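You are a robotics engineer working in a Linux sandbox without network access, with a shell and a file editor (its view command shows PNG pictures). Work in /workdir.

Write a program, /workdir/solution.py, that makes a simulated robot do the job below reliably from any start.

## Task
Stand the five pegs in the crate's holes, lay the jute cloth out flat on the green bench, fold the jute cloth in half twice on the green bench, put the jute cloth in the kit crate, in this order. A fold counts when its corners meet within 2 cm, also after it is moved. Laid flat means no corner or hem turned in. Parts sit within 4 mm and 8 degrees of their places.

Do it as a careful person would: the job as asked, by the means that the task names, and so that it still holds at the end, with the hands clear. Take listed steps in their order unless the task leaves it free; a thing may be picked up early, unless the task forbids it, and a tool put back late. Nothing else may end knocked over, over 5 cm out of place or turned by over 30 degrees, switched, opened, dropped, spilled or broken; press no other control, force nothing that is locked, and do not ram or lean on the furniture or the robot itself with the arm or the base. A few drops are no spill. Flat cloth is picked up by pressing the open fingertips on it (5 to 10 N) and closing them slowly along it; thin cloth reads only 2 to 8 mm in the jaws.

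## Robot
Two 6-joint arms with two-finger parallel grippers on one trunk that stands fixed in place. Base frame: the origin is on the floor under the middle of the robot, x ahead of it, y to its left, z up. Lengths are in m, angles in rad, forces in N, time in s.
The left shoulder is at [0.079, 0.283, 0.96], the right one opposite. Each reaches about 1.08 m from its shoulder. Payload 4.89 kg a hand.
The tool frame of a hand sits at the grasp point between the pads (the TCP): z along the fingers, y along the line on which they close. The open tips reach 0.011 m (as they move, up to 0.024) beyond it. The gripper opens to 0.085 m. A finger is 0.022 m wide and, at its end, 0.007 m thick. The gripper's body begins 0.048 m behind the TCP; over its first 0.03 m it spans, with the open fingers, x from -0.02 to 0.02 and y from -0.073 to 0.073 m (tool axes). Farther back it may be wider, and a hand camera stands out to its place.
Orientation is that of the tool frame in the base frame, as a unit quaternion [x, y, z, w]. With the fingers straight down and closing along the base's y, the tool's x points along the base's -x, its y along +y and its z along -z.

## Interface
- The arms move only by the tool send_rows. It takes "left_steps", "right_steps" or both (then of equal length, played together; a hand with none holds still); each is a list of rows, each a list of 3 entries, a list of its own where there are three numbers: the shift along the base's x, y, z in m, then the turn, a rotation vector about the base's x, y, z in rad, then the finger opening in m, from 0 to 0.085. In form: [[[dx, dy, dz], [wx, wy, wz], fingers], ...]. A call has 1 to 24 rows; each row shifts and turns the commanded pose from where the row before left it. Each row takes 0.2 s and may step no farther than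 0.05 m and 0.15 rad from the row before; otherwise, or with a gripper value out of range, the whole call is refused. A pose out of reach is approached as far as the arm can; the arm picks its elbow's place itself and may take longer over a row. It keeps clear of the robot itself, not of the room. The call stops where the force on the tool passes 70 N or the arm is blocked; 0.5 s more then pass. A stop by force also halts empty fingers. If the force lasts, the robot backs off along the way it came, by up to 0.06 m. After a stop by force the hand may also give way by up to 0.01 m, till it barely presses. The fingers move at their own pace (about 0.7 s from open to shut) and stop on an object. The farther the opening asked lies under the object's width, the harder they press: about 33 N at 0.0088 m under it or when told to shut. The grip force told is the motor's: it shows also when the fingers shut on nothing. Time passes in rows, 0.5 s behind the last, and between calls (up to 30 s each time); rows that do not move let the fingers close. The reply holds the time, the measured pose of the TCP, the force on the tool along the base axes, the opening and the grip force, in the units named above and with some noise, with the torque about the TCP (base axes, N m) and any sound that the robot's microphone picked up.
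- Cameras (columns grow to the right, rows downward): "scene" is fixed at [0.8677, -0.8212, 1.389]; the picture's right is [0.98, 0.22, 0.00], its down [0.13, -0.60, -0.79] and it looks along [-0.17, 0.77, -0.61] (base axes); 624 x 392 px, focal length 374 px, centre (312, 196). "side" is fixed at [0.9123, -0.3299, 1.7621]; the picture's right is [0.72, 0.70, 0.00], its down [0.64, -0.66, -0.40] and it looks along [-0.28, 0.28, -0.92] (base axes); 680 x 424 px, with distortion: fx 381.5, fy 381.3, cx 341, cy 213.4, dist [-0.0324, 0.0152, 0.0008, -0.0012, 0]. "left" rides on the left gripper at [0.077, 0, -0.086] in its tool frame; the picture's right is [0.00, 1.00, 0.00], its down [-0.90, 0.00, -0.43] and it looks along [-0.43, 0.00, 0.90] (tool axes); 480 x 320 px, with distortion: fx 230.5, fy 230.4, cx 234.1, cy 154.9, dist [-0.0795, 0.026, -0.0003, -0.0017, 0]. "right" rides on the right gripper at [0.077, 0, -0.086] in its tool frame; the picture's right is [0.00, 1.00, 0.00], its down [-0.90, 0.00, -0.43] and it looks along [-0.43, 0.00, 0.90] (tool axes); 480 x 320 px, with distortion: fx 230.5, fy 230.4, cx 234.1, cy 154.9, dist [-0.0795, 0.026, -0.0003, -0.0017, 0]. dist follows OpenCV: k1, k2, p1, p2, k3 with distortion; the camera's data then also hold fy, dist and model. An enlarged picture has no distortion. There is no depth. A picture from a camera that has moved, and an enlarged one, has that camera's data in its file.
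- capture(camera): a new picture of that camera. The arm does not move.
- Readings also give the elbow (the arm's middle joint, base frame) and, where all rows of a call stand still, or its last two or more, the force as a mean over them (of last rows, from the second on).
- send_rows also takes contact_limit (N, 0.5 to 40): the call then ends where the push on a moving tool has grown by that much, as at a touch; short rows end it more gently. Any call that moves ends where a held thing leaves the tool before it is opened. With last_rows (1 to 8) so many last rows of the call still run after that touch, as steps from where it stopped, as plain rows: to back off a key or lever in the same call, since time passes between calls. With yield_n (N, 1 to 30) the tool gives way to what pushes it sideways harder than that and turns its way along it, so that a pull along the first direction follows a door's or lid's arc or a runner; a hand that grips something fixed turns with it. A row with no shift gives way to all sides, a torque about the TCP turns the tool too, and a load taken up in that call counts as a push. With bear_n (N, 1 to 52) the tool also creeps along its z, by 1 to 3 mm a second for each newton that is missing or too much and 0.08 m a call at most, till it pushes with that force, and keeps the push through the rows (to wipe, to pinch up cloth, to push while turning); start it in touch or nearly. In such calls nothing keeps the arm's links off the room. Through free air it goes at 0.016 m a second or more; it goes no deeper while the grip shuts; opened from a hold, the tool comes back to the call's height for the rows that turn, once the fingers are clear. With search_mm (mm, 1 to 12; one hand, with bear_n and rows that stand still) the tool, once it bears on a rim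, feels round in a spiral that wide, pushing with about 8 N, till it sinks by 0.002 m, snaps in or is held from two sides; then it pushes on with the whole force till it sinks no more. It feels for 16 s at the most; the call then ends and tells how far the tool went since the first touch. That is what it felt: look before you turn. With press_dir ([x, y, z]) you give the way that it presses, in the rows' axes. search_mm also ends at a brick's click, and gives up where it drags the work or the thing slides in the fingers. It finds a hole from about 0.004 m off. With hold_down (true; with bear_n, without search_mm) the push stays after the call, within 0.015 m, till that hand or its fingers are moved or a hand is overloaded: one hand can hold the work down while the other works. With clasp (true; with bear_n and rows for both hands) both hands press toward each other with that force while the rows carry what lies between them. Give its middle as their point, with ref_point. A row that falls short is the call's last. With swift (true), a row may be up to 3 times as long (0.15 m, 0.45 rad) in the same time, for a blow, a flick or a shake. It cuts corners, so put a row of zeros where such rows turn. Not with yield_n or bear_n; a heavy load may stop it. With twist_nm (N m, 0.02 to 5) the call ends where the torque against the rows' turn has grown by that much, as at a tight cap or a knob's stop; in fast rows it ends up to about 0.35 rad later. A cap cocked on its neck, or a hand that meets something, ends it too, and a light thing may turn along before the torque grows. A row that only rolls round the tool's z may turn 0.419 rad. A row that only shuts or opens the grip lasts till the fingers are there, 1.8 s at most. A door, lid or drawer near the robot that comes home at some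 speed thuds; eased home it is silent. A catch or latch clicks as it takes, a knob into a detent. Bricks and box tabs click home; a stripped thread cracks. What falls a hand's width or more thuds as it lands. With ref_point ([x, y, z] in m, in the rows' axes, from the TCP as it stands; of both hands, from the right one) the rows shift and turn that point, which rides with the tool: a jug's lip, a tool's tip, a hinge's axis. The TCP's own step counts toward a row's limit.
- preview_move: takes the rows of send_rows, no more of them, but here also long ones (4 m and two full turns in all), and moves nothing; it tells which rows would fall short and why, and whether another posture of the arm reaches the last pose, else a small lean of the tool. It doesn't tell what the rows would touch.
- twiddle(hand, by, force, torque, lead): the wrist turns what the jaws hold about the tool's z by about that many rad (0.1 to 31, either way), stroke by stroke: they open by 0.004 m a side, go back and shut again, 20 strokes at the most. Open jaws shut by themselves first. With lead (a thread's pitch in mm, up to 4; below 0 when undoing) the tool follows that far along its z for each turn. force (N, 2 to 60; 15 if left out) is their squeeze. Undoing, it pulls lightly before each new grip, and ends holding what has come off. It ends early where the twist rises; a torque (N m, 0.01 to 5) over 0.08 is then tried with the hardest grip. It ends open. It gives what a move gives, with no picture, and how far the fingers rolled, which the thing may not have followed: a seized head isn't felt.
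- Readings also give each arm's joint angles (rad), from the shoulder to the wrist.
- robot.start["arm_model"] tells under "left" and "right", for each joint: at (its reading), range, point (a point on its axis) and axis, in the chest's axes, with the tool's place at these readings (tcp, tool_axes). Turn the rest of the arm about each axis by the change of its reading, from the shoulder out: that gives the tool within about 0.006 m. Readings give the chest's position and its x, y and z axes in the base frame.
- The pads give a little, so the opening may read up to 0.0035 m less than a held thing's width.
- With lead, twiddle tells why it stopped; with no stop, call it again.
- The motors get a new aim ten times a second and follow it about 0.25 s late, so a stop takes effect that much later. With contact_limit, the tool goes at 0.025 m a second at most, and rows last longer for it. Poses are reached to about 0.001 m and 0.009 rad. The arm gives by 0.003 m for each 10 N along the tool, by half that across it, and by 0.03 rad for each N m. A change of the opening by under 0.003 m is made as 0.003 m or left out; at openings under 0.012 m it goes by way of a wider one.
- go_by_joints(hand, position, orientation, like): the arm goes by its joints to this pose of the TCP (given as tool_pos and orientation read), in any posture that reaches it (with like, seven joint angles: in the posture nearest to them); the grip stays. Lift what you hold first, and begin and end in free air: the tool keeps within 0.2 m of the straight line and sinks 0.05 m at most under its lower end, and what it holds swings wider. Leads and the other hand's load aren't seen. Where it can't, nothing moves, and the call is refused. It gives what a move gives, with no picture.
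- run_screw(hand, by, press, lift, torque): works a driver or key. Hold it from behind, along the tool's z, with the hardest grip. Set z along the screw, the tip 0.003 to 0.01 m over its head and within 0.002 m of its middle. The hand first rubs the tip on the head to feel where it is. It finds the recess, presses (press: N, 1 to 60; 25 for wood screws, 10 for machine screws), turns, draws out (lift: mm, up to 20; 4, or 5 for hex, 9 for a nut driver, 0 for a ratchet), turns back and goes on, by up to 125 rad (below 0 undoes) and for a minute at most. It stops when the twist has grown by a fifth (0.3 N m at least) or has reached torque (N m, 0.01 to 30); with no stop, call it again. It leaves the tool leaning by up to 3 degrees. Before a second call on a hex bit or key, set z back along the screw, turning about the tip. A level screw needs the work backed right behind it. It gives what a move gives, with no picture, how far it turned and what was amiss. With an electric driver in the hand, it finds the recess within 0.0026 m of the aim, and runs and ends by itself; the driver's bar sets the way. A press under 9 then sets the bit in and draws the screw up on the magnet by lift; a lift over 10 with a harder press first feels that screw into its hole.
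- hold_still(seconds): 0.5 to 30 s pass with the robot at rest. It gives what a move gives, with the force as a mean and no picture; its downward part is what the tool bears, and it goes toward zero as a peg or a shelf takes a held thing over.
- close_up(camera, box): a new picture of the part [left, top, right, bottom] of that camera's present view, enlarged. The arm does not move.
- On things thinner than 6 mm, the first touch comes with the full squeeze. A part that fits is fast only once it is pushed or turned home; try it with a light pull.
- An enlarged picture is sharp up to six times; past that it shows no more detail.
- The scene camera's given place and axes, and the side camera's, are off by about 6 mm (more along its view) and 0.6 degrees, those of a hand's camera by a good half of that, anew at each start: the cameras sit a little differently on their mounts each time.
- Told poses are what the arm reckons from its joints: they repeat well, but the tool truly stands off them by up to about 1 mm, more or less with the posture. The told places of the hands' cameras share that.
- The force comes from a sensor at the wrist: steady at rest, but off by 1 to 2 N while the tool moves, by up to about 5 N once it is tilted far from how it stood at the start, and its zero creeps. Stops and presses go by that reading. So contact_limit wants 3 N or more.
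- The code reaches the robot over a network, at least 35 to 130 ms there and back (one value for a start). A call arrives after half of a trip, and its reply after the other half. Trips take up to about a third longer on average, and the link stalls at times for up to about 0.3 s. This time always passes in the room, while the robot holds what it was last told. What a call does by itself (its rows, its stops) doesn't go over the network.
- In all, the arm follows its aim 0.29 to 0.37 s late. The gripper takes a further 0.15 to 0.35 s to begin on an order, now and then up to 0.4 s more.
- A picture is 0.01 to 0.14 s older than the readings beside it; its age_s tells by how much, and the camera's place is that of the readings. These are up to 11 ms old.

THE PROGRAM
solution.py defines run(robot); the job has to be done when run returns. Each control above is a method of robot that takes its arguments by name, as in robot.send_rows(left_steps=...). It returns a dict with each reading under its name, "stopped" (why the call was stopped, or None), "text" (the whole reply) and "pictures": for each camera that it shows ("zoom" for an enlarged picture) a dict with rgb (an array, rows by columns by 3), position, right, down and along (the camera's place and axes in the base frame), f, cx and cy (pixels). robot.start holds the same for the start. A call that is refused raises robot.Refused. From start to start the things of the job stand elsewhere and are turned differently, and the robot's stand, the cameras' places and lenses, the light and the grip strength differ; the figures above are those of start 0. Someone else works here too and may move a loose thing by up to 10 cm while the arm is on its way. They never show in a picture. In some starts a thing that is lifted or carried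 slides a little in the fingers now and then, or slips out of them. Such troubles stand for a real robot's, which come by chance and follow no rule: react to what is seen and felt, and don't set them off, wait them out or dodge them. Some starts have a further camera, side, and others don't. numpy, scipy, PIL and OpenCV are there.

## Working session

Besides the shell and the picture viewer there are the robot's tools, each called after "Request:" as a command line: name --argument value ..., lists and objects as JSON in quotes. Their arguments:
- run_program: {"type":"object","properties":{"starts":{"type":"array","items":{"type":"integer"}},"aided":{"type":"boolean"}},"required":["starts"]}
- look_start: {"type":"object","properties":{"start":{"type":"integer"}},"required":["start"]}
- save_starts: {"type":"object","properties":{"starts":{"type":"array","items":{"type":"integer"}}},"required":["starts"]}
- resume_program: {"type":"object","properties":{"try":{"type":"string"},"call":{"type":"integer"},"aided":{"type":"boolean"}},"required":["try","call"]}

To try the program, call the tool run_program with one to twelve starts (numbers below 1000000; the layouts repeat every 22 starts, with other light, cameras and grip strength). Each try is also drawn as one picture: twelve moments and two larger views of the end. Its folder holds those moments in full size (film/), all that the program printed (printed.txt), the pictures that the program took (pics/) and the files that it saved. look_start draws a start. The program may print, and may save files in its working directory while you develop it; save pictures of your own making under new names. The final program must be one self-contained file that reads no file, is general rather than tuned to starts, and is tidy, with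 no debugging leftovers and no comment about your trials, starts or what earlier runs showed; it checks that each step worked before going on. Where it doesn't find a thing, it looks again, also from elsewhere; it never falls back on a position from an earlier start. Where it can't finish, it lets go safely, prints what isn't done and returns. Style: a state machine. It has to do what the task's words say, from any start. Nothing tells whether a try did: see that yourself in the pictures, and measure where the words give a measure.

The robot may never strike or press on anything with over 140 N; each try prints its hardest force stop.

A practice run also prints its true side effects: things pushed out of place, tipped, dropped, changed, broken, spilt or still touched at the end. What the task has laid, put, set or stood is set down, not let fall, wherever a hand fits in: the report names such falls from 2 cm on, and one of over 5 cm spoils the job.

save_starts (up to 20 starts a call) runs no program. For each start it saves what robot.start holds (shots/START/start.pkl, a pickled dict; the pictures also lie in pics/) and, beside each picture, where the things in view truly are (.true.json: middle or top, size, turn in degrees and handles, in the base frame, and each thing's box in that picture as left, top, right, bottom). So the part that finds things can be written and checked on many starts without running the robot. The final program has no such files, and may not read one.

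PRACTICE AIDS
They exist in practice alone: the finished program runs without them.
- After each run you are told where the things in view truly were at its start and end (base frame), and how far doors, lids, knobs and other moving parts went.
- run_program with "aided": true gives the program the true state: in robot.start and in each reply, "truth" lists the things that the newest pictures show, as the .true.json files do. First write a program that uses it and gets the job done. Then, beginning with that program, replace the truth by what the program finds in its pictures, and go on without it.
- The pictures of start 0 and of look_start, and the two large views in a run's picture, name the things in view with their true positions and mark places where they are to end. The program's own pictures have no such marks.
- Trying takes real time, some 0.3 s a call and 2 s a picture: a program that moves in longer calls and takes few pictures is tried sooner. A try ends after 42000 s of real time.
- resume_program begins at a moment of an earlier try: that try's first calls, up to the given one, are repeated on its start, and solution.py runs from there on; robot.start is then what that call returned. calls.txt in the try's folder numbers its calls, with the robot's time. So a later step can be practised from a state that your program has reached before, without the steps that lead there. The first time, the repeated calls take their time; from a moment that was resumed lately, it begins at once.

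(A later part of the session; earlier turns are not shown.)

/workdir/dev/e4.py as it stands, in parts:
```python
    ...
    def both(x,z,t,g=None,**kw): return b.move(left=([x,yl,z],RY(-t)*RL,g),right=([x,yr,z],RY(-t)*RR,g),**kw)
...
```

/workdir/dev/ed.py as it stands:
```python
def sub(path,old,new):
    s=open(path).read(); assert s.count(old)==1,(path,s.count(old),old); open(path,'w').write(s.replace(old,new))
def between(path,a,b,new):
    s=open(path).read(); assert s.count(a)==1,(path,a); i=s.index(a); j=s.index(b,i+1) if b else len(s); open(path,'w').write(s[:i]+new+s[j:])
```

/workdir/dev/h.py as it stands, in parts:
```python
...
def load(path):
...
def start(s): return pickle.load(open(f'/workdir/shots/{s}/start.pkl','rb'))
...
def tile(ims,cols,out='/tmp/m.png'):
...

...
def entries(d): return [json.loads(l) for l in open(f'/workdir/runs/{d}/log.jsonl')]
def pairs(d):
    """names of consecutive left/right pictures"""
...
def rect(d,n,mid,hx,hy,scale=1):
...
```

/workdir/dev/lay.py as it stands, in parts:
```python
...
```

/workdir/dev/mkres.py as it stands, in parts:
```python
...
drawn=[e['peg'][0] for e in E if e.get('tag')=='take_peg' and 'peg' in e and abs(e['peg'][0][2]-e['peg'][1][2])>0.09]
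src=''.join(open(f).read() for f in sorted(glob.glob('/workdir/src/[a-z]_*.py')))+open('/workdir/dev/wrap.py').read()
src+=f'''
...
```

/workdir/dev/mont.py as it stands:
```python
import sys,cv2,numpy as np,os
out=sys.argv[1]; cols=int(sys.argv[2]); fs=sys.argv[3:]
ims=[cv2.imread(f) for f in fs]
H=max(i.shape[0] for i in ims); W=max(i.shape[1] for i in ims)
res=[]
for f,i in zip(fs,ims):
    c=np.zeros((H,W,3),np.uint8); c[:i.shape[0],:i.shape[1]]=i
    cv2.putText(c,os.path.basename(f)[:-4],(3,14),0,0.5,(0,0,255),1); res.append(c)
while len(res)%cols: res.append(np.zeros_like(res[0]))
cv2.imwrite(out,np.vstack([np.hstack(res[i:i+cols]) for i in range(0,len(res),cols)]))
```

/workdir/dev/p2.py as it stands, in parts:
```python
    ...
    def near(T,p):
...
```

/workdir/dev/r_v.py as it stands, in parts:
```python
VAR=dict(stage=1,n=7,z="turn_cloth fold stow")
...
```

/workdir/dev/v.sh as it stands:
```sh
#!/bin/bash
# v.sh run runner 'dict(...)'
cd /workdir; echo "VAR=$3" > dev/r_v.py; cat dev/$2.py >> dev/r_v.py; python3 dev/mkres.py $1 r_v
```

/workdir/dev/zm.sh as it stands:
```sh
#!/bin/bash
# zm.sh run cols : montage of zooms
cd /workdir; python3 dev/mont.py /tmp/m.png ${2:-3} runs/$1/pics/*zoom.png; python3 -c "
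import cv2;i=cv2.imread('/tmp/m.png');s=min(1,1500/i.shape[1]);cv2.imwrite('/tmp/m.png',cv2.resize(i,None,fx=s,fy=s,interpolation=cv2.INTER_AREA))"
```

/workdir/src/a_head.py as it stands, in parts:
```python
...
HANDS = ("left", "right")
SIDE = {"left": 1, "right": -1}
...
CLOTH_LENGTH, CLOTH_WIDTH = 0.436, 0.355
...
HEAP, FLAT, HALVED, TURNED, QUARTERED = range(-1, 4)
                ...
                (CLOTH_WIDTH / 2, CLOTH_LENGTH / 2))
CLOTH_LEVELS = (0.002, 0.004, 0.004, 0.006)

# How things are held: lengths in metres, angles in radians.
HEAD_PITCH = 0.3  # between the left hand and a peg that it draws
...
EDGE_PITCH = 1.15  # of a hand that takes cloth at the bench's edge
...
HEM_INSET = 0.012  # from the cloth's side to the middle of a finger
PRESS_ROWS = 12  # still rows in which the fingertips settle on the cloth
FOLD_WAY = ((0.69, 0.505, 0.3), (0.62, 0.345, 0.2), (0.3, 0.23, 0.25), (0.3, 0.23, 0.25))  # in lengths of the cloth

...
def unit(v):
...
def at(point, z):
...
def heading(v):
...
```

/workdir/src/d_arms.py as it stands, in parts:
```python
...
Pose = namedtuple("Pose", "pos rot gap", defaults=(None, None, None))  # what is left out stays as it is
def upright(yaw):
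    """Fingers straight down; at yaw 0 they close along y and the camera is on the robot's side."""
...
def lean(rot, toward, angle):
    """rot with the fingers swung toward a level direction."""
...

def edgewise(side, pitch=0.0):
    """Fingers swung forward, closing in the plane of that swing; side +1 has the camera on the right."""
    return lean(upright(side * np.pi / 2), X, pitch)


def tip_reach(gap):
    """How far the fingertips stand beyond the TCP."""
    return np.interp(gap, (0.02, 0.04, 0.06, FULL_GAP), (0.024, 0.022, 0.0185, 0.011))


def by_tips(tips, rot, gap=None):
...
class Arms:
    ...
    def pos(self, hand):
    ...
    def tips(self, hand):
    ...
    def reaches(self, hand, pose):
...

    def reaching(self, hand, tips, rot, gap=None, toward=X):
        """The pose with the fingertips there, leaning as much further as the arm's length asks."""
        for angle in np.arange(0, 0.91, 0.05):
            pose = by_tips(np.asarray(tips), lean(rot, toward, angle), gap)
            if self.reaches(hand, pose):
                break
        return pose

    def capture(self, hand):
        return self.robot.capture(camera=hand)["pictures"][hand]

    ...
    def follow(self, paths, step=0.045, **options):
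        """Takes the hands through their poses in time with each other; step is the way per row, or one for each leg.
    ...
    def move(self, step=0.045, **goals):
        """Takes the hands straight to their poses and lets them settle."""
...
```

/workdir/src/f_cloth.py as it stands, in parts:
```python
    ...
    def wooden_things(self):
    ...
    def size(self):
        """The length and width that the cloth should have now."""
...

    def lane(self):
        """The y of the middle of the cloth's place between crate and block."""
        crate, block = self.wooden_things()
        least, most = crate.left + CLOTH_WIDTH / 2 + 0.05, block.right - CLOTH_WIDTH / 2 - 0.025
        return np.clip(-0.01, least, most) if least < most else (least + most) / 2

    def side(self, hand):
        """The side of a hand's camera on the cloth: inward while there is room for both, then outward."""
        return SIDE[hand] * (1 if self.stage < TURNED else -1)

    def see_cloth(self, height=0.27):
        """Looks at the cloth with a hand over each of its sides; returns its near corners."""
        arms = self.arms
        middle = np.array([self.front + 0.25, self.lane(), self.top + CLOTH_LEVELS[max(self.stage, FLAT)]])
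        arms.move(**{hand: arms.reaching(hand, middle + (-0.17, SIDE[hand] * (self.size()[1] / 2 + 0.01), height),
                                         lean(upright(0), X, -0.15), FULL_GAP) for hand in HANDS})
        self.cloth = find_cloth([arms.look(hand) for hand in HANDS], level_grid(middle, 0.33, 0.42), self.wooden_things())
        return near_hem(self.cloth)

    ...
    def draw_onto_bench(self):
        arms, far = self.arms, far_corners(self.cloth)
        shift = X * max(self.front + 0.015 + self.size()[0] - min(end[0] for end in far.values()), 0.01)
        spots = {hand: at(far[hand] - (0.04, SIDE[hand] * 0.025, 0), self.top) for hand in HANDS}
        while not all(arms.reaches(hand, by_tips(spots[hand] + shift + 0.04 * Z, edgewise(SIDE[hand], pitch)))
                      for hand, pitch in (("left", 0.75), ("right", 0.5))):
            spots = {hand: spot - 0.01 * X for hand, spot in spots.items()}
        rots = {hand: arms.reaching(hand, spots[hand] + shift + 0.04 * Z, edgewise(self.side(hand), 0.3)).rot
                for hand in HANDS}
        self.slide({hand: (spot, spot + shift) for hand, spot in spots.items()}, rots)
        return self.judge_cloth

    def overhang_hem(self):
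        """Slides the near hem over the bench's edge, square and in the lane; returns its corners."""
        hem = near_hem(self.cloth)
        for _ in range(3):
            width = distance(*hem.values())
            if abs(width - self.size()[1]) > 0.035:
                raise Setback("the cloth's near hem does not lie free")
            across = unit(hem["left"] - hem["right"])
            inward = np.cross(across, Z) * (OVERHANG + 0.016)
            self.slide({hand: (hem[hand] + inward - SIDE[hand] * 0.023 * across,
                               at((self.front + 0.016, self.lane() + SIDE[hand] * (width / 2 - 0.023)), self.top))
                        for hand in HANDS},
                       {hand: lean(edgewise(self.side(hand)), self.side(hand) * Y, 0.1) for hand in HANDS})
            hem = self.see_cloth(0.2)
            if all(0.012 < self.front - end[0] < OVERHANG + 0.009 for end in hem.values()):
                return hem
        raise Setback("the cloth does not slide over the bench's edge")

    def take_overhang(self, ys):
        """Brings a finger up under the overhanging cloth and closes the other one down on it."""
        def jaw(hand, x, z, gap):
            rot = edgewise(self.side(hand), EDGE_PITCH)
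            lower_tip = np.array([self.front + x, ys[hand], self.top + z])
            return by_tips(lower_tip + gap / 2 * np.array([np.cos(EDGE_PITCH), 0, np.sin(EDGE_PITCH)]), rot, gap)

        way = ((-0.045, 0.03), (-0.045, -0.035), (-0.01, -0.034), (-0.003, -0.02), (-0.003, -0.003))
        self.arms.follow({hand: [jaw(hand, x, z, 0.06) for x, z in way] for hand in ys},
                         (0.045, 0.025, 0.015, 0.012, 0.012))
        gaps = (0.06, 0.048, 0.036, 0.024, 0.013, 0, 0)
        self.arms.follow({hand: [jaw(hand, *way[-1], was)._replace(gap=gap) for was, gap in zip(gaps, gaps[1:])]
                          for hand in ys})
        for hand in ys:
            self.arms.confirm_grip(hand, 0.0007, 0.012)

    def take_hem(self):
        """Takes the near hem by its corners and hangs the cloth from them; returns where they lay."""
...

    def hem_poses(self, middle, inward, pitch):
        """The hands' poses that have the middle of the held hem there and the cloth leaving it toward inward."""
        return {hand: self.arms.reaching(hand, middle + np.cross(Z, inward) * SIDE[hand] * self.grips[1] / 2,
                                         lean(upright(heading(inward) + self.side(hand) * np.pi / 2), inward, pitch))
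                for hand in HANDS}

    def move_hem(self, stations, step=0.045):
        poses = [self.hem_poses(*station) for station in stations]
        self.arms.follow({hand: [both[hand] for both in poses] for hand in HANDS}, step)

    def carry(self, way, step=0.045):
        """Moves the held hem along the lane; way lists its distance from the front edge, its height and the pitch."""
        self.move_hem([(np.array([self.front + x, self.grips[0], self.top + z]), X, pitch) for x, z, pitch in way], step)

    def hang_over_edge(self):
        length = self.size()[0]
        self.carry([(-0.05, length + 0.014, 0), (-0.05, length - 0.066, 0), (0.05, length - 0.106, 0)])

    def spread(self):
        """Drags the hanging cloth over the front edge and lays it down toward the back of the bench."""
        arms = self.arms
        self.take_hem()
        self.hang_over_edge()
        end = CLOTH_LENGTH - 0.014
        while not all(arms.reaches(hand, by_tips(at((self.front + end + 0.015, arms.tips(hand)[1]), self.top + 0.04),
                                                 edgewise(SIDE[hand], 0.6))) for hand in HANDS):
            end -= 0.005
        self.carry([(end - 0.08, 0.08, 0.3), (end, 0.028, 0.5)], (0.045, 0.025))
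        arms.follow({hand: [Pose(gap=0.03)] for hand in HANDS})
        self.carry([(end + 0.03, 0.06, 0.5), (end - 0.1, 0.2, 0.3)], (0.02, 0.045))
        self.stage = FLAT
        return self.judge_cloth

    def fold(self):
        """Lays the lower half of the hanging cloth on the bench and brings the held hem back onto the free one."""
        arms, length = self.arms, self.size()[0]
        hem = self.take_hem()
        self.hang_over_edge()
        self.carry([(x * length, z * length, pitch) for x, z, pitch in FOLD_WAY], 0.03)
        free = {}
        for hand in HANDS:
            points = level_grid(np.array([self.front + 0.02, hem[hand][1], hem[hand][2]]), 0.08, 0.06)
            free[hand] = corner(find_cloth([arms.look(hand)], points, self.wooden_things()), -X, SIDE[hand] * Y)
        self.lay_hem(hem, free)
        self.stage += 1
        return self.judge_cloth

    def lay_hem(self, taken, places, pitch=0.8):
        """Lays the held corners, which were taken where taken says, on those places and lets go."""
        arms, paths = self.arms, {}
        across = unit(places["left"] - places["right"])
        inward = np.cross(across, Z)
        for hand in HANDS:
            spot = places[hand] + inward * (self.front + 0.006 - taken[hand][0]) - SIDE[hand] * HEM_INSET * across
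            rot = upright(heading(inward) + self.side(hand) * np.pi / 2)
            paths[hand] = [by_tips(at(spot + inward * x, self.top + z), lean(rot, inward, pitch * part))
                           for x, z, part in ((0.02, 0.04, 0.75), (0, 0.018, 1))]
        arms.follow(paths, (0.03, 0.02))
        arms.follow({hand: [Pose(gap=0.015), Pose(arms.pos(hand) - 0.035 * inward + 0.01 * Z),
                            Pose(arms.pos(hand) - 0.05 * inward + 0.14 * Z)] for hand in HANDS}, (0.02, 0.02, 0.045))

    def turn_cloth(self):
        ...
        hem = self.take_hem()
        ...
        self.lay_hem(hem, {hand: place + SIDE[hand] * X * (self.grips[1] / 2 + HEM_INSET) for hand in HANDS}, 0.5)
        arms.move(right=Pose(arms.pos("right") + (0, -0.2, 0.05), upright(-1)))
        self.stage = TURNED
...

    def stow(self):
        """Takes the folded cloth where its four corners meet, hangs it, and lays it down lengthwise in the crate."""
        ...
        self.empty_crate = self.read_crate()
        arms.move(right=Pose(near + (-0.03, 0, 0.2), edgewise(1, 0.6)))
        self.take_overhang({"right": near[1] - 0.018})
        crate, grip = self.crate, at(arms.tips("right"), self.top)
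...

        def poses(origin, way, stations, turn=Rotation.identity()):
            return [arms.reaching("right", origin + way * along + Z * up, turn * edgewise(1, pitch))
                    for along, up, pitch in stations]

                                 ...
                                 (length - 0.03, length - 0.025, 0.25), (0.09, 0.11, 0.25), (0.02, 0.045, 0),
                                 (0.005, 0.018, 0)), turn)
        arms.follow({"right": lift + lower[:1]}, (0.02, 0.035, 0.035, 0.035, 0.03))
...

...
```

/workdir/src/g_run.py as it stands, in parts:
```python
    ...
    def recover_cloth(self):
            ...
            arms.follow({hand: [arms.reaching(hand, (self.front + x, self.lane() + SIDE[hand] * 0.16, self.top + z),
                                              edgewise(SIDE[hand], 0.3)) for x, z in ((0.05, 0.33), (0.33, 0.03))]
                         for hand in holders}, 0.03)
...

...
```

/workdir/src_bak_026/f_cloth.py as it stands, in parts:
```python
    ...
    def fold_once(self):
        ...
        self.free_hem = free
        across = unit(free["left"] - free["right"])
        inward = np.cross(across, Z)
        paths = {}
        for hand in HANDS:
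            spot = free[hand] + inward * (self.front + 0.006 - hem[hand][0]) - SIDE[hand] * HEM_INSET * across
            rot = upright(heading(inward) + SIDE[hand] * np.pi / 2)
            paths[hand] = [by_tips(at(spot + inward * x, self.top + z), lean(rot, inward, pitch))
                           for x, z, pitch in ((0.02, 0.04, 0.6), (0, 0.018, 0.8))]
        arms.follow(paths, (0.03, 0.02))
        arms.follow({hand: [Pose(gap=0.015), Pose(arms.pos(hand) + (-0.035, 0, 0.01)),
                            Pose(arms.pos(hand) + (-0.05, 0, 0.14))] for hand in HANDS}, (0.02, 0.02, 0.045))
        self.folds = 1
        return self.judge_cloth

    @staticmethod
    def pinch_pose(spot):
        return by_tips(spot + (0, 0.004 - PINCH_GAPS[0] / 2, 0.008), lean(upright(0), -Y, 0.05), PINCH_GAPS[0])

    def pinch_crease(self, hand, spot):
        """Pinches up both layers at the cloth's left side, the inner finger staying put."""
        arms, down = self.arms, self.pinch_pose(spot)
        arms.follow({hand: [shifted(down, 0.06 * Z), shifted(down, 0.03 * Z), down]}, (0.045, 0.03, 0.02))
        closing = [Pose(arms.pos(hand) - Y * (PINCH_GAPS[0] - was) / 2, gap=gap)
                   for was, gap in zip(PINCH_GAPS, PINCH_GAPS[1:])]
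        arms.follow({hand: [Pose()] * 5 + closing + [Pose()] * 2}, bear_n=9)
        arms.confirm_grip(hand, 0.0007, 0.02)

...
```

View /tmp/m.png

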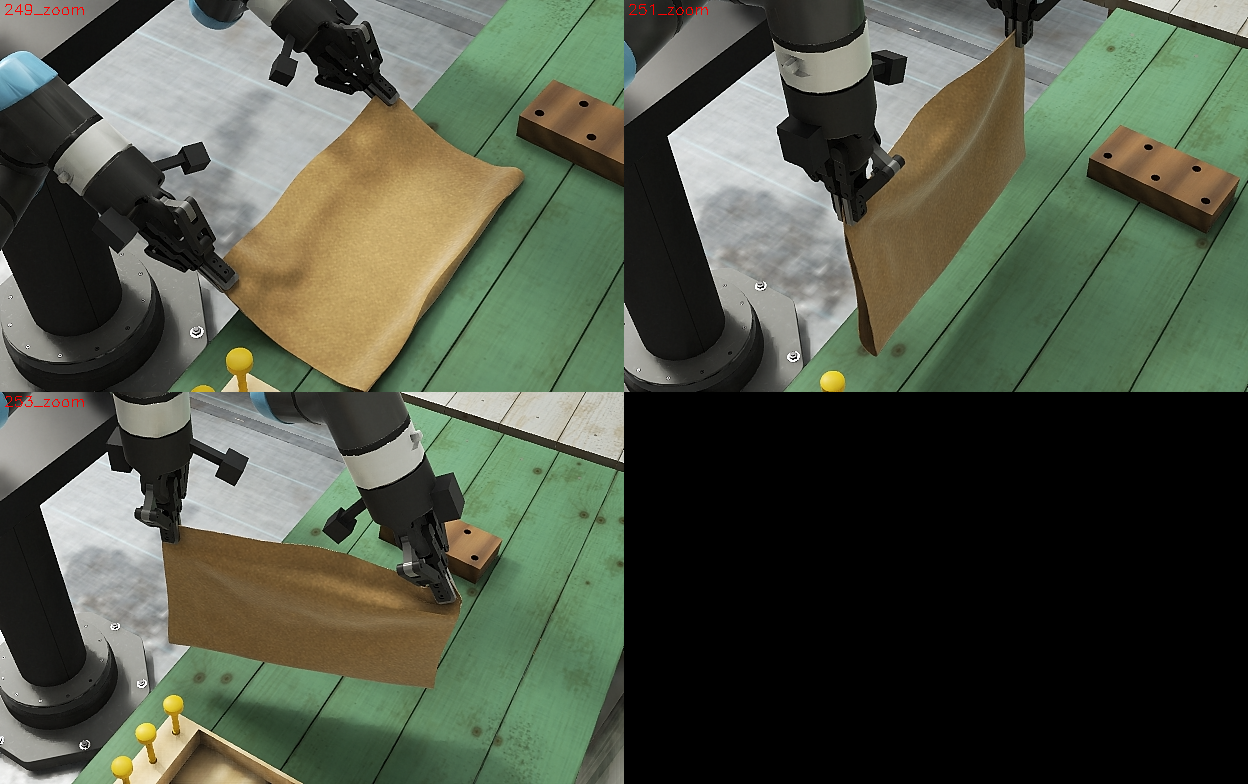

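```bash
cd /workdir; cat > /tmp/e.py <<'EOF'
import sys; sys.path.insert(0,'dev')
from ed import *
f='src/f_cloth.py'
between(f,'    def side(self, hand):','    def see_cloth','''    def side(self, hand):
        """The side of the camera of a hand that grips the cloth: inward, till the cloth is to be turned."""
        return SIDE[hand] if self.stage <= FLAT else 1

    def sliding(self, hand, pitch=0.0):
        """The turn of a hand that slides the cloth, with its camera clear of the pegs and of the other camera."""
        return lean(edgewise(SIDE[hand] if self.stage < TURNED else 1, pitch), SIDE[hand] * Y, 0.1 * (self.stage < TURNED))

''')
sub(f,'''edgewise(self.side(hand), 0.3)).rot
                for hand in HANDS}''','''self.sliding(hand, 0.3)).rot for hand in HANDS}''')
sub(f,'''
                       {hand: lean(edgewise(self.side(hand)), self.side(hand) * Y, 0.1) for hand in HANDS})''',''' {hand: self.sliding(hand) for hand in HANDS})''')
sub(f,'Pose(arms.pos("right") + (0, -0.2, 0.05), upright(-1))','Pose(arms.pos("right") + (0, -0.2, 0.05), upright(0))')
sub(f,'''                                 (0.005, 0.018, 0)), turn)''','''                                 (0.005, 0.018, 0)), Rotation.from_euler("z", min(heading(crate.across), 1.25)))''')
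EOF
python3 /tmp/e.py; dev/v.sh 040_start58 r_n 'dict(stage=1,n=7,z="turn_cloth fold stow")'
```

```text
(no output)
```

Request:
resume_program --try "040_start58" --call 197 --aided true

```text
start 58: the program ran to its end; ended at 354 s after 18 calls; force stops 0; side effects: jute cover is still touched; picture: runs/042_start58/film.png
truly, at the start (base frame, m): ground peg middle [0.74, 0.243, 0.798], turned -95.0 degrees; ground peg middle [0.78, 0.288, 0.798], turned -95.0 degrees; ground peg middle [0.812, 0.237, 0.798], turned -95.0 degrees; ground peg middle [0.852, 0.282, 0.798], turned -95.0 degrees; ground peg middle [0.884, 0.231, 0.798], turned -95.0 degrees; jute cloth middle [0.746, -0.001, 0.743], its own corners [[0.603, 0.159, 0.741], [0.603, -0.185, 0.742], [0.635, -0.084, 0.742], [0.745, 0.069, 0.743]], 54% lying open; green bench top [0.86, -0.01, 0.74], turned -90.0 degrees; kit crate top [0.839, -0.37, 0.745], turned -90.0 degrees; peg block middle [0.816, 0.264, 0.757], turned -95.0 degrees; kit crate middle [0.82, -0.37, 0.76], turned -90.0 degrees
truly, at the end (base frame, m): ground peg middle [0.673, -0.465, 0.798], turned 101.0 degrees; ground peg middle [0.672, -0.323, 0.798], turned 97.0 degrees; ground peg middle [0.674, -0.418, 0.798], turned 101.0 degrees; ground peg middle [0.674, -0.274, 0.798], turned 96.0 degrees; ground peg middle [0.674, -0.371, 0.798], turned 100.0 degrees; jute cloth middle [0.779, -0.11, 0.905], its own corners [[0.93, -0.099, 1.011], [0.606, -0.122, 1.011], [0.604, -0.123, 1.011], [0.929, -0.1, 1.006]], 11% lying open; green bench top [0.86, -0.01, 0.74], turned -90.0 degrees; kit crate top [0.835, -0.371, 0.745], turned -90.0 degrees; kit crate middle [0.816, -0.371, 0.76],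 turned -90.0 degrees
turn_cloth a place is out of reach
```

```bash
cd /workdir; grep -o '"odd": .*reach.*' runs/042_start58/log.jsonl; dev/zm.sh 042_start58 3; python3 -c "
import pickle;s=pickle.load(open('shots/0/start.pkl','rb'));print(s['arm_model']['left']); print(s['arm_model']['right']['range'])"
```

```text
"odd": ["left hand out of reach, approached as far as the arm can: row 17 (row 17: the arm would meet the other arm; short by 0.02 m and 0.122 rad)", "right hand out of reach, approached as far as the arm can: row 17 (row 17: the arm would meet the other arm; short by 0.004 m and 0.035 rad)"]}
{'at': [-0.13596, 0.05568, 0.0, 1.88932, 1.94604, 1.57027, -0.13718], 'range': [[-2.96706, 2.96706], [-1.65806, 1.95477], [0.0, 0.0], [0.03491, 2.86234], [-1.15192, 4.76475], [-2.96706, 2.96706], [-3.05433, 3.05433]], 'point': [[0.06, 0.42, 0.0], [0.0787, 0.2833, 0.0], [0.0787, 0.2833, 0.0], [0.0844, 0.4163, 0.4243], [0.4459, 0.4657, 0.2811], [0.4631, 0.3399, 0.2811], [0.5623, 0.3534, 0.1812]], 'axis': [[0.0, 0.0, -1.0], [-0.1355, 0.9908, 0.0], [0.0, 0.0, 0.0], [-0.1355, 0.9908, 0.0], [0.1355, -0.9908, 0.0], [0.9908, 0.1355, 0.001], [-0.001, 0.0003, 1.0]], 'slides': [False, False, False, False, False, False, False], 'tcp': [0.5624, 0.3533, 0.0391], 'tool_axes': [[-1.0, 0.0013, -0.001], [0.0013, 1.0, -0.0003], [0.001, -0.0003, -1.0]]}
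[[-2.96706, 2.96706], [-1.65806, 1.95477], [0.0, 0.0], [0.03491, 2.86234], [-1.15192, 4.76475], [-2.96706, 2.96706], [-3.05433, 3.05433]]
```

View runs/042_start58/film.png

```text
The path runs/042_start58/film.png is not an absolute path, it should start with `/`. Maybe you meant /runs/042_start58/film.png?
```

```bash
cd /workdir; cat > /tmp/e.py <<'EOF'
import sys; sys.path.insert(0,'dev')
from ed import *
f='src/f_cloth.py'
between(f,'    def lane(self):','    def see_cloth','''    def lane(self):
        """The y of the middle of the cloth's place between crate and block; once turned, it lies beside the crate."""
        crate, block = self.wooden_things()
        if self.stage >= TURNED:
            return crate.left + TURNED_PLACE
        least, most = crate.left + CLOTH_WIDTH / 2 + 0.05, block.right - CLOTH_WIDTH / 2 - 0.025
        return np.clip(-0.01, least, most) if least < most else (least + most) / 2

''')
sub('src/a_head.py','CLOTH_LEVELS = (0.002, 0.004, 0.004, 0.006)\n','CLOTH_LEVELS = (0.002, 0.004, 0.004, 0.006)\nTURNED_PLACE = 0.18  # from the crate to the middle of the turned cloth\n')
between('src/d_arms.py','def edgewise','def tip_reach','''def edgewise(pitch=0.0, yaw=-np.pi / 2):
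    """Fingers swung forward; at a yaw of a quarter turn they close in the plane of that swing."""
    return lean(upright(yaw), X, pitch)


''')
sub(f,'self.sliding(hand, 0.3)','edgewise(0.3)')
sub(f,'{hand: self.sliding(hand) for hand in HANDS}','dict.fromkeys(HANDS, edgewise())')
sub(f,'edgewise(SIDE[hand], pitch)))','edgewise(pitch)))')
sub(f,'edgewise(SIDE[hand], 0.6)','edgewise(0.6)')
sub(f,'def take_overhang(self, ys):','def take_overhang(self, ys, rot=edgewise(EDGE_PITCH)):')
sub(f,'            rot = edgewise(self.side(hand), EDGE_PITCH)\n','')
between(f,'    def hem_poses','    def carry(','''    def move_hem(self, stations, step=0.045):
        """Moves the held hem; a station is its middle, the way it is turned, and the hands' pitch in that way."""
        turns = [Rotation.from_euler("z", yaw) for _, yaw, _ in stations]
        self.arms.follow({hand: [self.arms.reaching(hand, middle + turn.apply(SIDE[hand] * Y * self.grips[1] / 2),
                                                    turn * edgewise(pitch))
                                 for (middle, _, pitch), turn in zip(stations, turns)] for hand in HANDS}, step)

    def release_hem(self, away):
        arms = self.arms
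        arms.follow({hand: [Pose(gap=0.015), Pose(arms.pos(hand) + 0.035 * away + 0.01 * Z),
                            Pose(arms.pos(hand) + 0.05 * away + 0.14 * Z)] for hand in HANDS}, (0.02, 0.02, 0.045))

''')
sub(f,'self.top + z]), X, pitch)','self.top + z]), 0, pitch)')
between(f,'        self.lay_hem(hem, free)','    def stow','''        across = unit(free["left"] - free["right"])
        inward, paths = np.cross(across, Z), {}
        for hand in HANDS:
            spot = free[hand] + inward * (self.front + 0.006 - hem[hand][0]) - SIDE[hand] * HEM_INSET * across
            paths[hand] = [by_tips(at(spot + inward * x, self.top + z), lean(upright(heading(-across)), inward, pitch))
                           for x, z, pitch in ((0.02, 0.04, 0.6), (0, 0.018, 0.8))]
        arms.follow(paths, (0.03, 0.02))
        self.release_hem(-inward)
        self.stage += 1
        return self.judge_cloth

    def turn_cloth(self):
        """Hangs the once folded cloth from its four corners and lays it down with a short end toward the robot."""
        arms, (length, width) = self.arms, self.size()
        self.take_hem()
        place = np.array([self.front + 0.015 + width / 2, self.crate.left + TURNED_PLACE, self.top])
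        way = [(place + length * np.array([0, y, z]), np.pi / 2, -pitch) for y, z, pitch in TURNED_WAY]
        first = np.mean([arms.tips(hand) for hand in HANDS], axis=0)
        self.move_hem([(first + part * (way[0][0] - first), part * np.pi / 2, 0) for part in (0.25, 0.5, 0.75, 1)], 0.035)
        self.move_hem(way, 0.02)
        self.release_hem(Y)
        arms.move(left=Pose(arms.pos("left") + (0, 0.25, 0.05), upright(0)))
        self.stage = TURNED
        return self.judge_cloth

''')
sub('src/a_head.py','FOLD_WAY = (','TURNED_WAY = ((-0.5, 1.05, 0), (-0.47, 0.88, 0), (-0.02, 0.46, 0.2), (0.3, 0.18, 0.4), (0.39, 0.083, 0.5))\nFOLD_WAY = (')
sub(f,'edgewise(1, 0.6)))','edgewise(0.6, np.pi / 2)))')
sub(f,'{"right": near[1] - 0.018})','{"right": near[1] - 0.018}, edgewise(EDGE_PITCH, np.pi / 2))')
sub(f,'turn * edgewise(1, pitch)','turn * edgewise(pitch, np.pi / 2)')
sub('src/g_run.py','edgewise(SIDE[hand], 0.3)','edgewise(0.3)')
EOF
python3 /tmp/e.py; dev/v.sh 040_start58 r_n 'dict(stage=1,n=7,z="turn_cloth fold stow")'
```

```text
(no output)
```

Request:
resume_program --try "040_start58" --call 197 --aided true

```text
start 58: the program ran to its end; ended at 357 s after 20 calls; force stops 0; side effects: jute cover is still touched; picture: runs/043_start58/film.png
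truly, at the start (base frame, m): ground peg middle [0.74, 0.243, 0.798], turned -95.0 degrees; ground peg middle [0.78, 0.288, 0.798], turned -95.0 degrees; ground peg middle [0.812, 0.237, 0.798], turned -95.0 degrees; ground peg middle [0.852, 0.282, 0.798], turned -95.0 degrees; ground peg middle [0.884, 0.231, 0.798], turned -95.0 degrees; jute cloth middle [0.746, -0.001, 0.743], its own corners [[0.603, 0.159, 0.741], [0.603, -0.185, 0.742], [0.635, -0.084, 0.742], [0.745, 0.069, 0.743]], 54% lying open; green bench top [0.86, -0.01, 0.74], turned -90.0 degrees; kit crate top [0.839, -0.37, 0.745], turned -90.0 degrees; peg block middle [0.816, 0.264, 0.757], turned -95.0 degrees; kit crate middle [0.82, -0.37, 0.76], turned -90.0 degrees
truly, at the end (base frame, m): ground peg middle [0.673, -0.465, 0.798], turned 101.0 degrees; ground peg middle [0.672, -0.323, 0.798], turned 97.0 degrees; ground peg middle [0.674, -0.418, 0.798], turned 101.0 degrees; ground peg middle [0.674, -0.274, 0.798], turned 96.0 degrees; ground peg middle [0.674, -0.371, 0.798], turned 100.0 degrees; jute cloth middle [0.784, -0.068, 0.751], its own corners [[0.605, 0.012, 0.796], [0.94, 0.005, 0.803], [0.936, 0.006, 0.801], [0.603, 0.011, 0.791]], 45% lying open; green bench top [0.86, -0.01, 0.74], turned -90.0 degrees; kit crate top [0.835, -0.371, 0.745], turned -90.0 degrees; peg block middle [0.816, 0.264, 0.757], turned -95.0 degrees; kit crate middle [0.816, -0.371, 0.76], turned -90.0 degrees
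turn_cloth a place is out of reach
```

```bash
cd /workdir; grep -o '"odd": .*reach.*' runs/043_start58/log.jsonl; dev/zm.sh 043_start58 2
```

```text
"odd": ["right hand out of reach, approached as far as the arm can: row 16 (row 16: the arm would meet the other arm; short by 0.011 m and 0.105 rad)"]}
```

View /tmp/m.png

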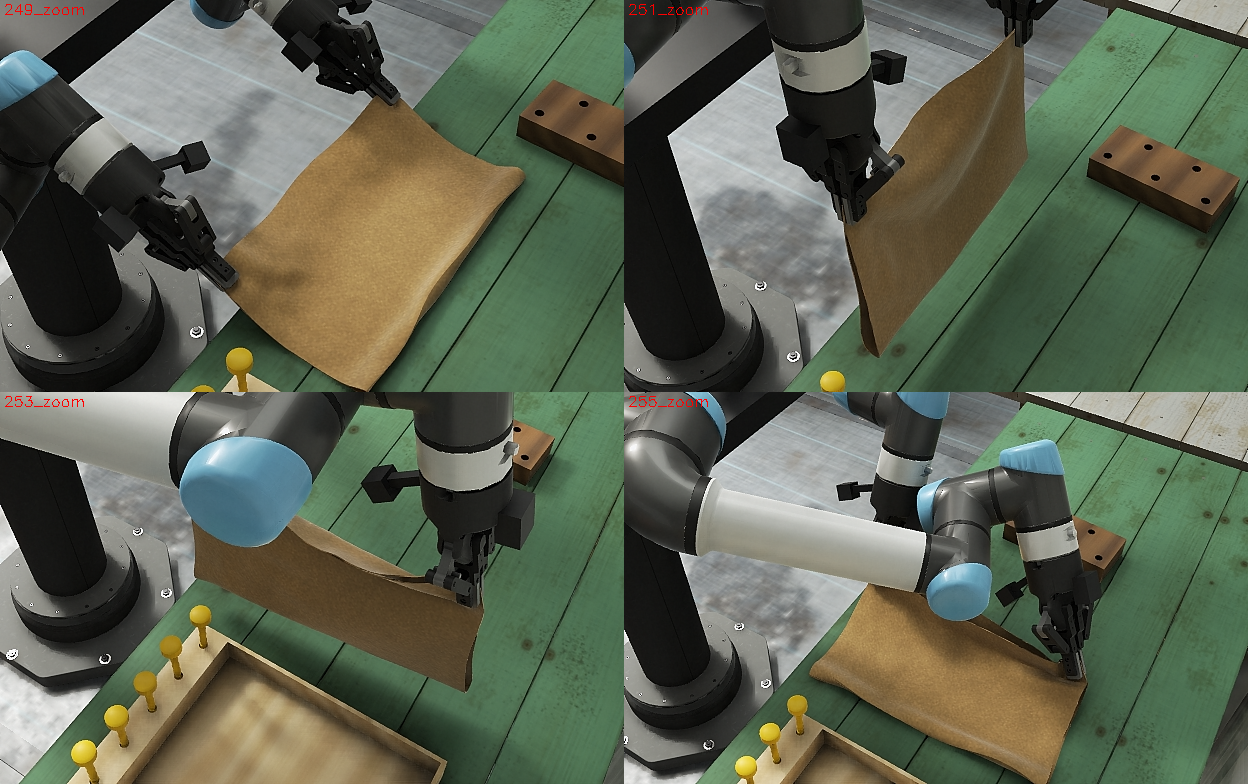

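```bash
cd /workdir; cat > /tmp/e.py <<'EOF'
import sys; sys.path.insert(0,'dev')
from ed import *
f='src/f_cloth.py'
between('src/d_arms.py','    def reaching(','    def capture','''    def reaching_all(self, tips, rot, gap=None, toward=X):
        """For each hand in tips, the pose with its fingertips there, leaning as much further as the arms' length asks."""
        for angle in np.arange(0, 0.91, 0.05):
            poses = {hand: by_tips(np.asarray(tips[hand]), lean(rot, toward, angle), gap) for hand in tips}
            if all(self.reaches(*item) for item in poses.items()):
                break
        return poses

    def reaching(self, hand, tips, rot, gap=None, toward=X):
        return self.reaching_all({hand: tips}, rot, gap, toward)[hand]

''')
between(f,'        turns = [Rotation.from_euler("z", yaw)','    def release_hem','''        poses = []
        for middle, yaw, pitch in stations:
            turn = Rotation.from_euler("z", yaw)
            tips = {hand: middle + turn.apply(SIDE[hand] * Y * self.grips[1] / 2) for hand in HANDS}
            poses.append(self.arms.reaching_all(tips, turn * edgewise(pitch)))
        self.arms.follow({hand: [both[hand] for both in poses] for hand in HANDS}, step)

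''')
sub('src/a_head.py','(-0.02, 0.46, 0.2), (0.3, 0.18, 0.4), (0.39, 0.083, 0.5))','(-0.02, 0.46, 0.1), (0.3, 0.18, 0.2), (0.39, 0.083, 0.25))')
sub('src/a_head.py','TURNED_PLACE = 0.18','TURNED_PLACE = 0.165')
sub(f,'        self.release_hem(Y)\n','''        arms.follow({hand: [Pose(gap=0.02)] for hand in HANDS})
        self.move_hem([(place + (0, length / 2 + 0.01, z), np.pi / 2, -0.1) for z in (0.03, 0.15)], (0.02, 0.045))
''')
between(f,'    def release_hem','    def carry(','')
sub(f,'        self.release_hem(-inward)\n','''        arms.follow({hand: [Pose(gap=0.015), Pose(arms.pos(hand) - 0.035 * inward + 0.01 * Z),
                            Pose(arms.pos(hand) - 0.05 * inward + 0.14 * Z)] for hand in HANDS}, (0.02, 0.02, 0.045))
''')
EOF
python3 /tmp/e.py; dev/v.sh 040_start58 r_n 'dict(stage=1,n=7,z="turn_cloth fold stow")'
```

```text
(no output)
```

Request:
resume_program --try "040_start58" --call 197 --aided true

```text
start 58: the program crashed; ended at 441 s after 66 calls; force stops 0; side effects: jute cover is still touched; picture: runs/044_start58/film.png
truly, at the start (base frame, m): ground peg middle [0.74, 0.243, 0.798], turned -95.0 degrees; ground peg middle [0.78, 0.288, 0.798], turned -95.0 degrees; ground peg middle [0.812, 0.237, 0.798], turned -95.0 degrees; ground peg middle [0.852, 0.282, 0.798], turned -95.0 degrees; ground peg middle [0.884, 0.231, 0.798], turned -95.0 degrees; jute cloth middle [0.746, -0.001, 0.743], its own corners [[0.603, 0.159, 0.741], [0.603, -0.185, 0.742], [0.635, -0.084, 0.742], [0.745, 0.069, 0.743]], 54% lying open; green bench top [0.86, -0.01, 0.74], turned -90.0 degrees; kit crate top [0.839, -0.37, 0.745], turned -90.0 degrees; peg block middle [0.816, 0.264, 0.757], turned -95.0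 degrees; kit crate middle [0.82, -0.37, 0.76], turned -90.0 degrees
truly, at the end (base frame, m): ground peg middle [0.673, -0.465, 0.798], turned 101.0 degrees; ground peg middle [0.672, -0.323, 0.798], turned 97.0 degrees; ground peg middle [0.674, -0.418, 0.798], turned 101.0 degrees; ground peg middle [0.674, -0.276, 0.798], turned 95.0 degrees; ground peg middle [0.674, -0.371, 0.798], turned 100.0 degrees; jute cloth middle [0.982, -0.293, 0.957], its own corners [[0.945, -0.274, 1.068], [0.961, -0.281, 1.07], [0.942, -0.274, 1.063], [0.943, -0.278, 1.075]], 10% lying open; green bench top [0.86, -0.01, 0.74], turned -90.0 degrees; kit crate top [0.835, -0.371, 0.745], turned -90.0 degrees; peg block middle [0.816, 0.264, 0.757], turned -95.0 degrees; kit crate middle [0.816, -0.371, 0.76], turned -90.0 degrees
Traceback (most recent call last):
  File "solution.py", line 1230, in run
    try: state=state()
               ~~~~~^^
  File "solution.py", line 1183, in g
    try: r=f(*a,**k)
           ~^^^^^^^^
  File "solution.py", line 1048, in stow
    arms.follow({"right": lift + lower[:1]}, (0.02, 0.035, 0.035, 0.035, 0.03))
    ~~~~~~~~~~~^^^^^^^^^^^^^^^^^^^^^^^^^^^^^^^^^^^^^^^^^^^^^^^^^^^^^^^^^^^^^^^^
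  File "solution.py", line 1224, in fol
    p=np.mean([A.tips(h) for h in A.loaded],axis=0); zoom(job,spy,at(p,(p[2]+job.top)/2),0.33); mark(job,spy)
                                                     ~~~~^^^^^^^^^^^^^^^^^^^^^^^^^^^^^^^^^^^^^
  File "solution.py", line 1201, in zoom
    spy.close_up(camera=cam,box=[int(c[0]-r),int(c[1]-r*0.7),int(c[0]+r),int(c[1]+r*0.7)])
    ~~~~~~~~~~~~^^^^^^^^^^^^^^^^^^^^^^^^^^^^^^^^^^^^^^^^^^^^^^^^^^^^^^^^^^^^^^^^^^^^^^^^^^
  File "solution.py", line 1165, in call
    rep=getattr(s.r,name)(**k); s.n+=1; s.truth=rep.get('truth',s.truth); s.clock=rep.get('clock',s.clock)
Refused: 434 is not a number from 0 to 392
```

```bash
cd /workdir; python3 - <<'EOF'
import sys; sys.path.insert(0,'dev')
from ed import *
sub('dev/wrap.py',"box=[int(c[0]-r),int(c[1]-r*0.7),int(c[0]+r),int(c[1]+r*0.7)]","box=np.clip([c[0]-r,c[1]-r*0.7,c[0]+r,c[1]+r*0.7],0,v.rgb.shape[1::-1]*2).astype(int).tolist()")
EOF
python3 dev/lg.py 044_start58 see_cloth judge_cloth take_overhang odd| cut -c1-200 | sed 's/crate \[[^]]*\] -90.0//'; dev/zm.sh 044_start58 4
```

```text
 324.9 n  3 see_cloth gaps [85.1 84.7]  near [ 603.3  174.4  602.6 -187. ] far [ 820.3  166.   822.3 -190. ] lane -0.01 area 74654
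            C [[606, 174, 741], [606, -182, 741], [604, -181, 742], [608, 172, 745]] open 0.51
 324.9 n  3 judge_cloth gaps [85.1 84.7]  sizes [217.2 219.7 361.4 356.    4.8] -> turn_cloth
 337.9 n  9 see_cloth gaps [85.1 85.1]  near [ 566.6  170.4  565.2 -184.7] far [ 778.3  163.   781.3 -194. ] lane -0.01 area 71419
            C [[567, 170, 730], [566, -185, 734], [564, -184, 735], [567, 169, 738]] open 0.51
 345.9 n 11 take_overhang gaps [2.2 2.2] 
            C [[559, 167, 752], [561, -182, 752], [558, -181, 754], [561, 166, 753]] open 0.51
 365.8 n 26 see_cloth gaps [84.7 85.1]  near [ 591.3   32.2  608.3 -189.7] far [ 941.3   51.8  976.3 -160.2] lane -0.085 area 77998
            C [[599, 30, 744], [944, 40, 743], [940, 57, 741], [594, 31, 741]] open 0.52
 365.8 n 26 judge_cloth gaps [84.7 85.1]  sizes [350.5 369.2 222.5 214.9   7.2] -> fold
 378.9 n 32 see_cloth gaps [85.1 84.7]  near [ 565.1   26.6  565.4 -191.4] far [ 911.3   22.8  932.3 -193.2] lane -0.085 area 74942
            C [[567, 22, 741], [915, 9, 743], [912, 27, 741], [565, 24, 731]] open 0.52
 386.9 n 34 take_overhang gaps [3.  2.2] 
            C [[562, 18, 752], [912, 5, 743], [909, 23, 741], [558, 21, 752]] open 0.52
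 406.3 n 50 see_cloth gaps [85.1 84.7]  near [ 619.9   16.5  624.5 -208.4] far [ 797.3   26.8  803.3 -210.2] lane -0.085 area 40508
            C [[629, 12, 747], [628, -3, 741], [634, 18, 741], [622, 13, 741]] open 0.27
 406.3 n 50 judge_cloth gaps [85.1 84.7]  sizes [177.7 178.9 225.  237.1   8.9] -> stow
 421.5 n 58 see_cloth gaps [85.1 84.7]  near [ 561.8   15.6  567.5 -210.3] far [ 736.3   36.8  745.3 -214.2] lane -0.085 area 40846
            C [[569, 12, 745], [568, -3, 739], [574, 18, 740], [563, 13, 738]] open 0.28
 435.2 n 64 take_overhang gaps [85.1  4.8] 
            C [[565, 11, 752], [566, -4, 748], [570, 17, 747], [558, 12, 752]] open 0.27
```

View /tmp/m.png

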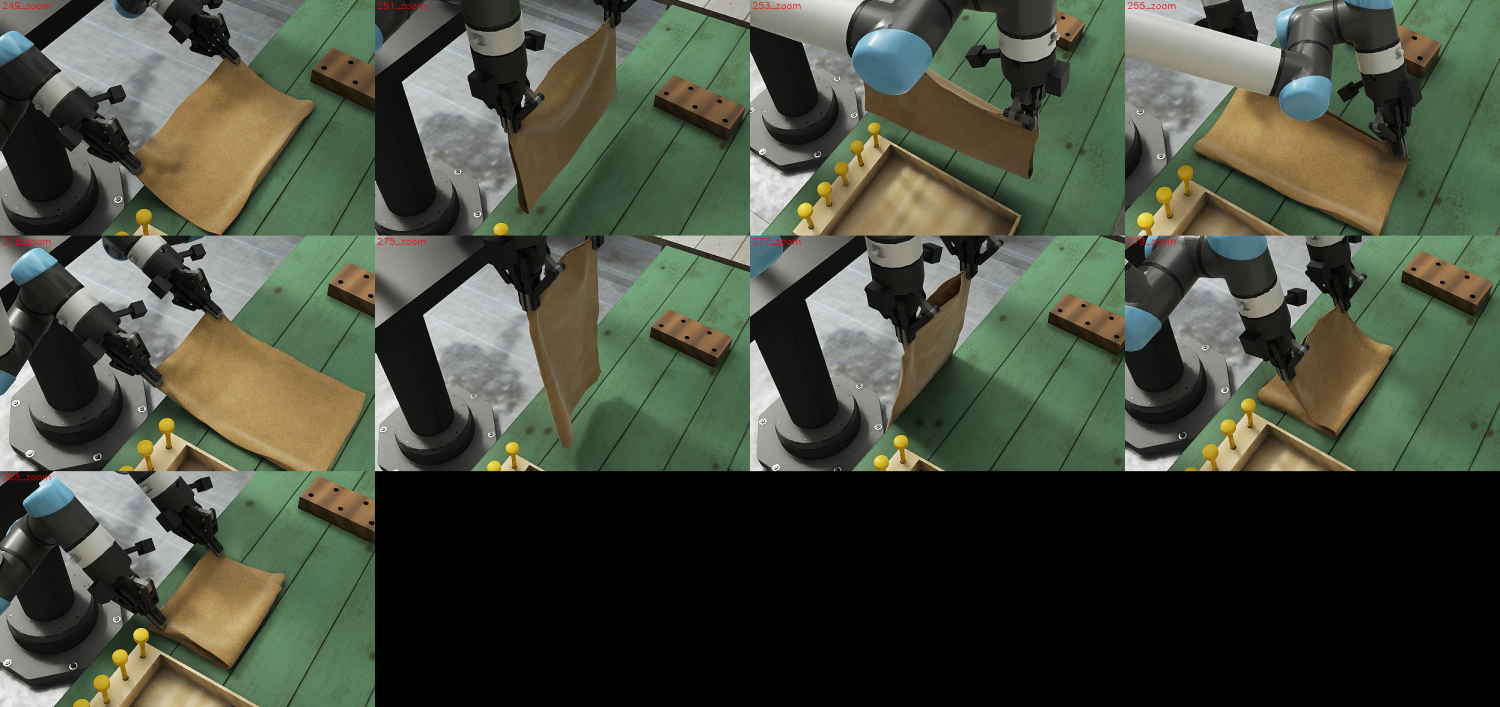

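```bash
cd /workdir; python3 dev/lg.py 044_start58 mark turn_cloth| cut -c1-200 | sed 's/crate \[[^]]*\] -90.0//' | head -11; cat dev/h.py; ls runs/044_start58/pics | tr '\n' ' '
```

```text
 347.0 n 14 mark gaps [2.2 2.2]  tips [ 583.9  157.8  783.8  582.5 -172.9  783.3]
            C [[563, 166, 796], [562, -182, 795], [560, -181, 797], [565, 165, 796]] open 0.5
 349.6 n 16 mark gaps [2.2 2.2]  tips [ 638.2  158.8  971.6  639.  -172.9  971.6]
            C [[637, 167, 998], [638, -182, 996], [639, -181, 997], [638, 166, 994]] open 0.12
 353.1 n 18 mark gaps [2.2 2.2]  tips [ 611.6 -194.9  968.3  942.4 -194.6  968.1]
            C [[600, -195, 993], [948, -195, 994], [944, -194, 994], [599, -194, 988]] open 0.09
 357.4 n 20 mark gaps [2.2 2.2]  tips [611.1   0.8 758.2 941.7   1.  758.4]
            C [[593, 7, 778], [939, 7, 785], [935, 8, 783], [594, 6, 773]] open 0.45
 362.9 n 23 turn_cloth gaps [20.4 20.4]
            C [[599, 30, 744], [944, 40, 743], [940, 57, 741], [594, 31, 741]] open 0.52
 388.3 n 36 mark gaps [2.2 2.2]  tips [ 583.2   15.1  784.5  582.7 -179.4  784. ]
import sys,glob,json,time,pickle,os
sys.path.insert(0,'/workdir/dev')
exec(''.join(open(f).read() for f in sorted(glob.glob('/workdir/src/[a-z]_*.py'))))
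np.set_printoptions(precision=2,suppress=True,linewidth=200)
from lay import layout
def load(path):
    p=json.load(open(path+'.json')); p['rgb']=cv2.imread(path+'.png')[:,:,::-1].copy(); return p
def tool_of(p):
    A=np.array([p['right'],p['down'],p['along']]); al=unit([-0.43,0,0.9028]); A0=np.array([[0,1,0],[-al[2],0,al[0]],al])
    R=Rotation.from_matrix(A.T@A0); return np.array(p['position'])-R.apply([0.0775,0.0003,-0.0867]),R
def start(s): return pickle.load(open(f'/workdir/shots/{s}/start.pkl','rb'))
def sview(S,h):
    p=S['pictures'][h]; return View(p,mount_error(p,np.array(S[h+'_tool_pos']),Rotation.from_quat(S[h+'_orientation'])))
def tile(ims,cols,out='/tmp/m.png'):
    H=max(i.shape[0] for i in ims); W=max(i.shape[1] for i in ims); res=[]
    for i in ims:
        c=np.zeros((H,W,3),np.uint8); c[:i.shape[0],:i.shape[1]]=np.clip(i,0,255); res.append(c)
    while len(res)%cols: res.append(np.zeros_like(res[0]))
    cv2.imwrite(out,np.vstack([np.hstack(res[i:i+cols]) for i in range(0,len(res),cols)])[:,:,::-1])

def runview(d,name):
    """a View of a run's picture with that run's calibration"""
    cams=[json.loads(l) for l in open(f'/workdir/runs/{d}/log.jsonl') if '"survey"' in l][0]['cams']
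    c=np.array(cams[name.split('_')[1]]); return View(load(f'/workdir/runs/{d}/pics/{name}'),c[:6],c[6:])
def entries(d): return [json.loads(l) for l in open(f'/workdir/runs/{d}/log.jsonl')]
def pairs(d):
    """names of consecutive left/right pictures"""
    N=sorted(os.path.basename(f)[:-4] for f in glob.glob(f'/workdir/runs/{d}/pics/*.png'))
    return [(a,b) for a,b in zip(N,N[1:]) if a.endswith('left') and b.endswith('right') and int(b[:3])==int(a[:3])+1]
def rect(d,n,mid,hx,hy,scale=1):
    v=runview(d,n); g=np.array(entries(d)[0]['cams'][n.split('_')[1]][6:]); im=v.colours(level_grid(np.array(mid),hx,hy))*g
    im=im*(150/np.percentile(im,80))
    return cv2.resize(im[::-1,::-1],None,fx=scale,fy=scale,interpolation=cv2.INTER_CUBIC)
def tri(views,pix,guess):
    return optimize.least_squares(lambda p:np.concatenate([v.pixels(p)-q for v,q in zip(views,pix)]),guess,x_scale=0.001)
236_left.json 236_left.png 237_right.json 237_right.png 243_left.json 243_left.png 244_right.json 244_right.png 248_scene.json 248_scene.png 249_zoom.json 249_zoom.png 251_zoom.json 251_zoom.png 253_zoom.json 253_zoom.png 255_zoom.json 255_zoom.png 261_left.json 261_left.png 262_right.json 262_right.png 267_left.json 267_left.png 268_right.json 268_right.png 273_zoom.json 273_zoom.png 275_zoom.json 275_zoom.png 277_zoom.json 277_zoom.png 279_zoom.json 279_zoom.png 280_left.json 280_left.png 281_right.json 281_right.png 283_zoom.json 283_zoom.png 286_left.json 286_left.png 287_right.json 287_right.png 295_left.json 295_left.png 296_right.json 296_right.png 299_right.json 299_right.png 
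```

```bash
cd /workdir; cat > dev/pp.py <<'EOF'
"""each pair of looks, rectified: pp.py run [first pair] [count]"""
exec(open('/workdir/dev/h.py').read())
ims=[]; a0,n=int(sys.argv[1]),int(sys.argv[2])
for d in sys.argv[3:]:
    E=entries(d); lane=[e['lane'] for e in E if 'lane' in e][-1]; front=E[0]['front']
    P=pairs(d); P=P[a0:][:n]
    for a,b in P: ims.append(rect(d,b if VAR else a,(front+0.19,lane+0.01,0.744),0.23,0.15,1) if (VAR:=os.environ.get('R')) or True else 0)
tile(ims,min(n,5))
EOF
sed -i 's/    for a,b in P: .*/    for a,b in P: ims.append(rect(d,b if os.environ.get("R") else a,(front+0.19,lane+0.01,0.744),0.23,0.15,1))/' dev/pp.py; python3 dev/pp.py 2 5 044_start58
```

```text
(no output)
```

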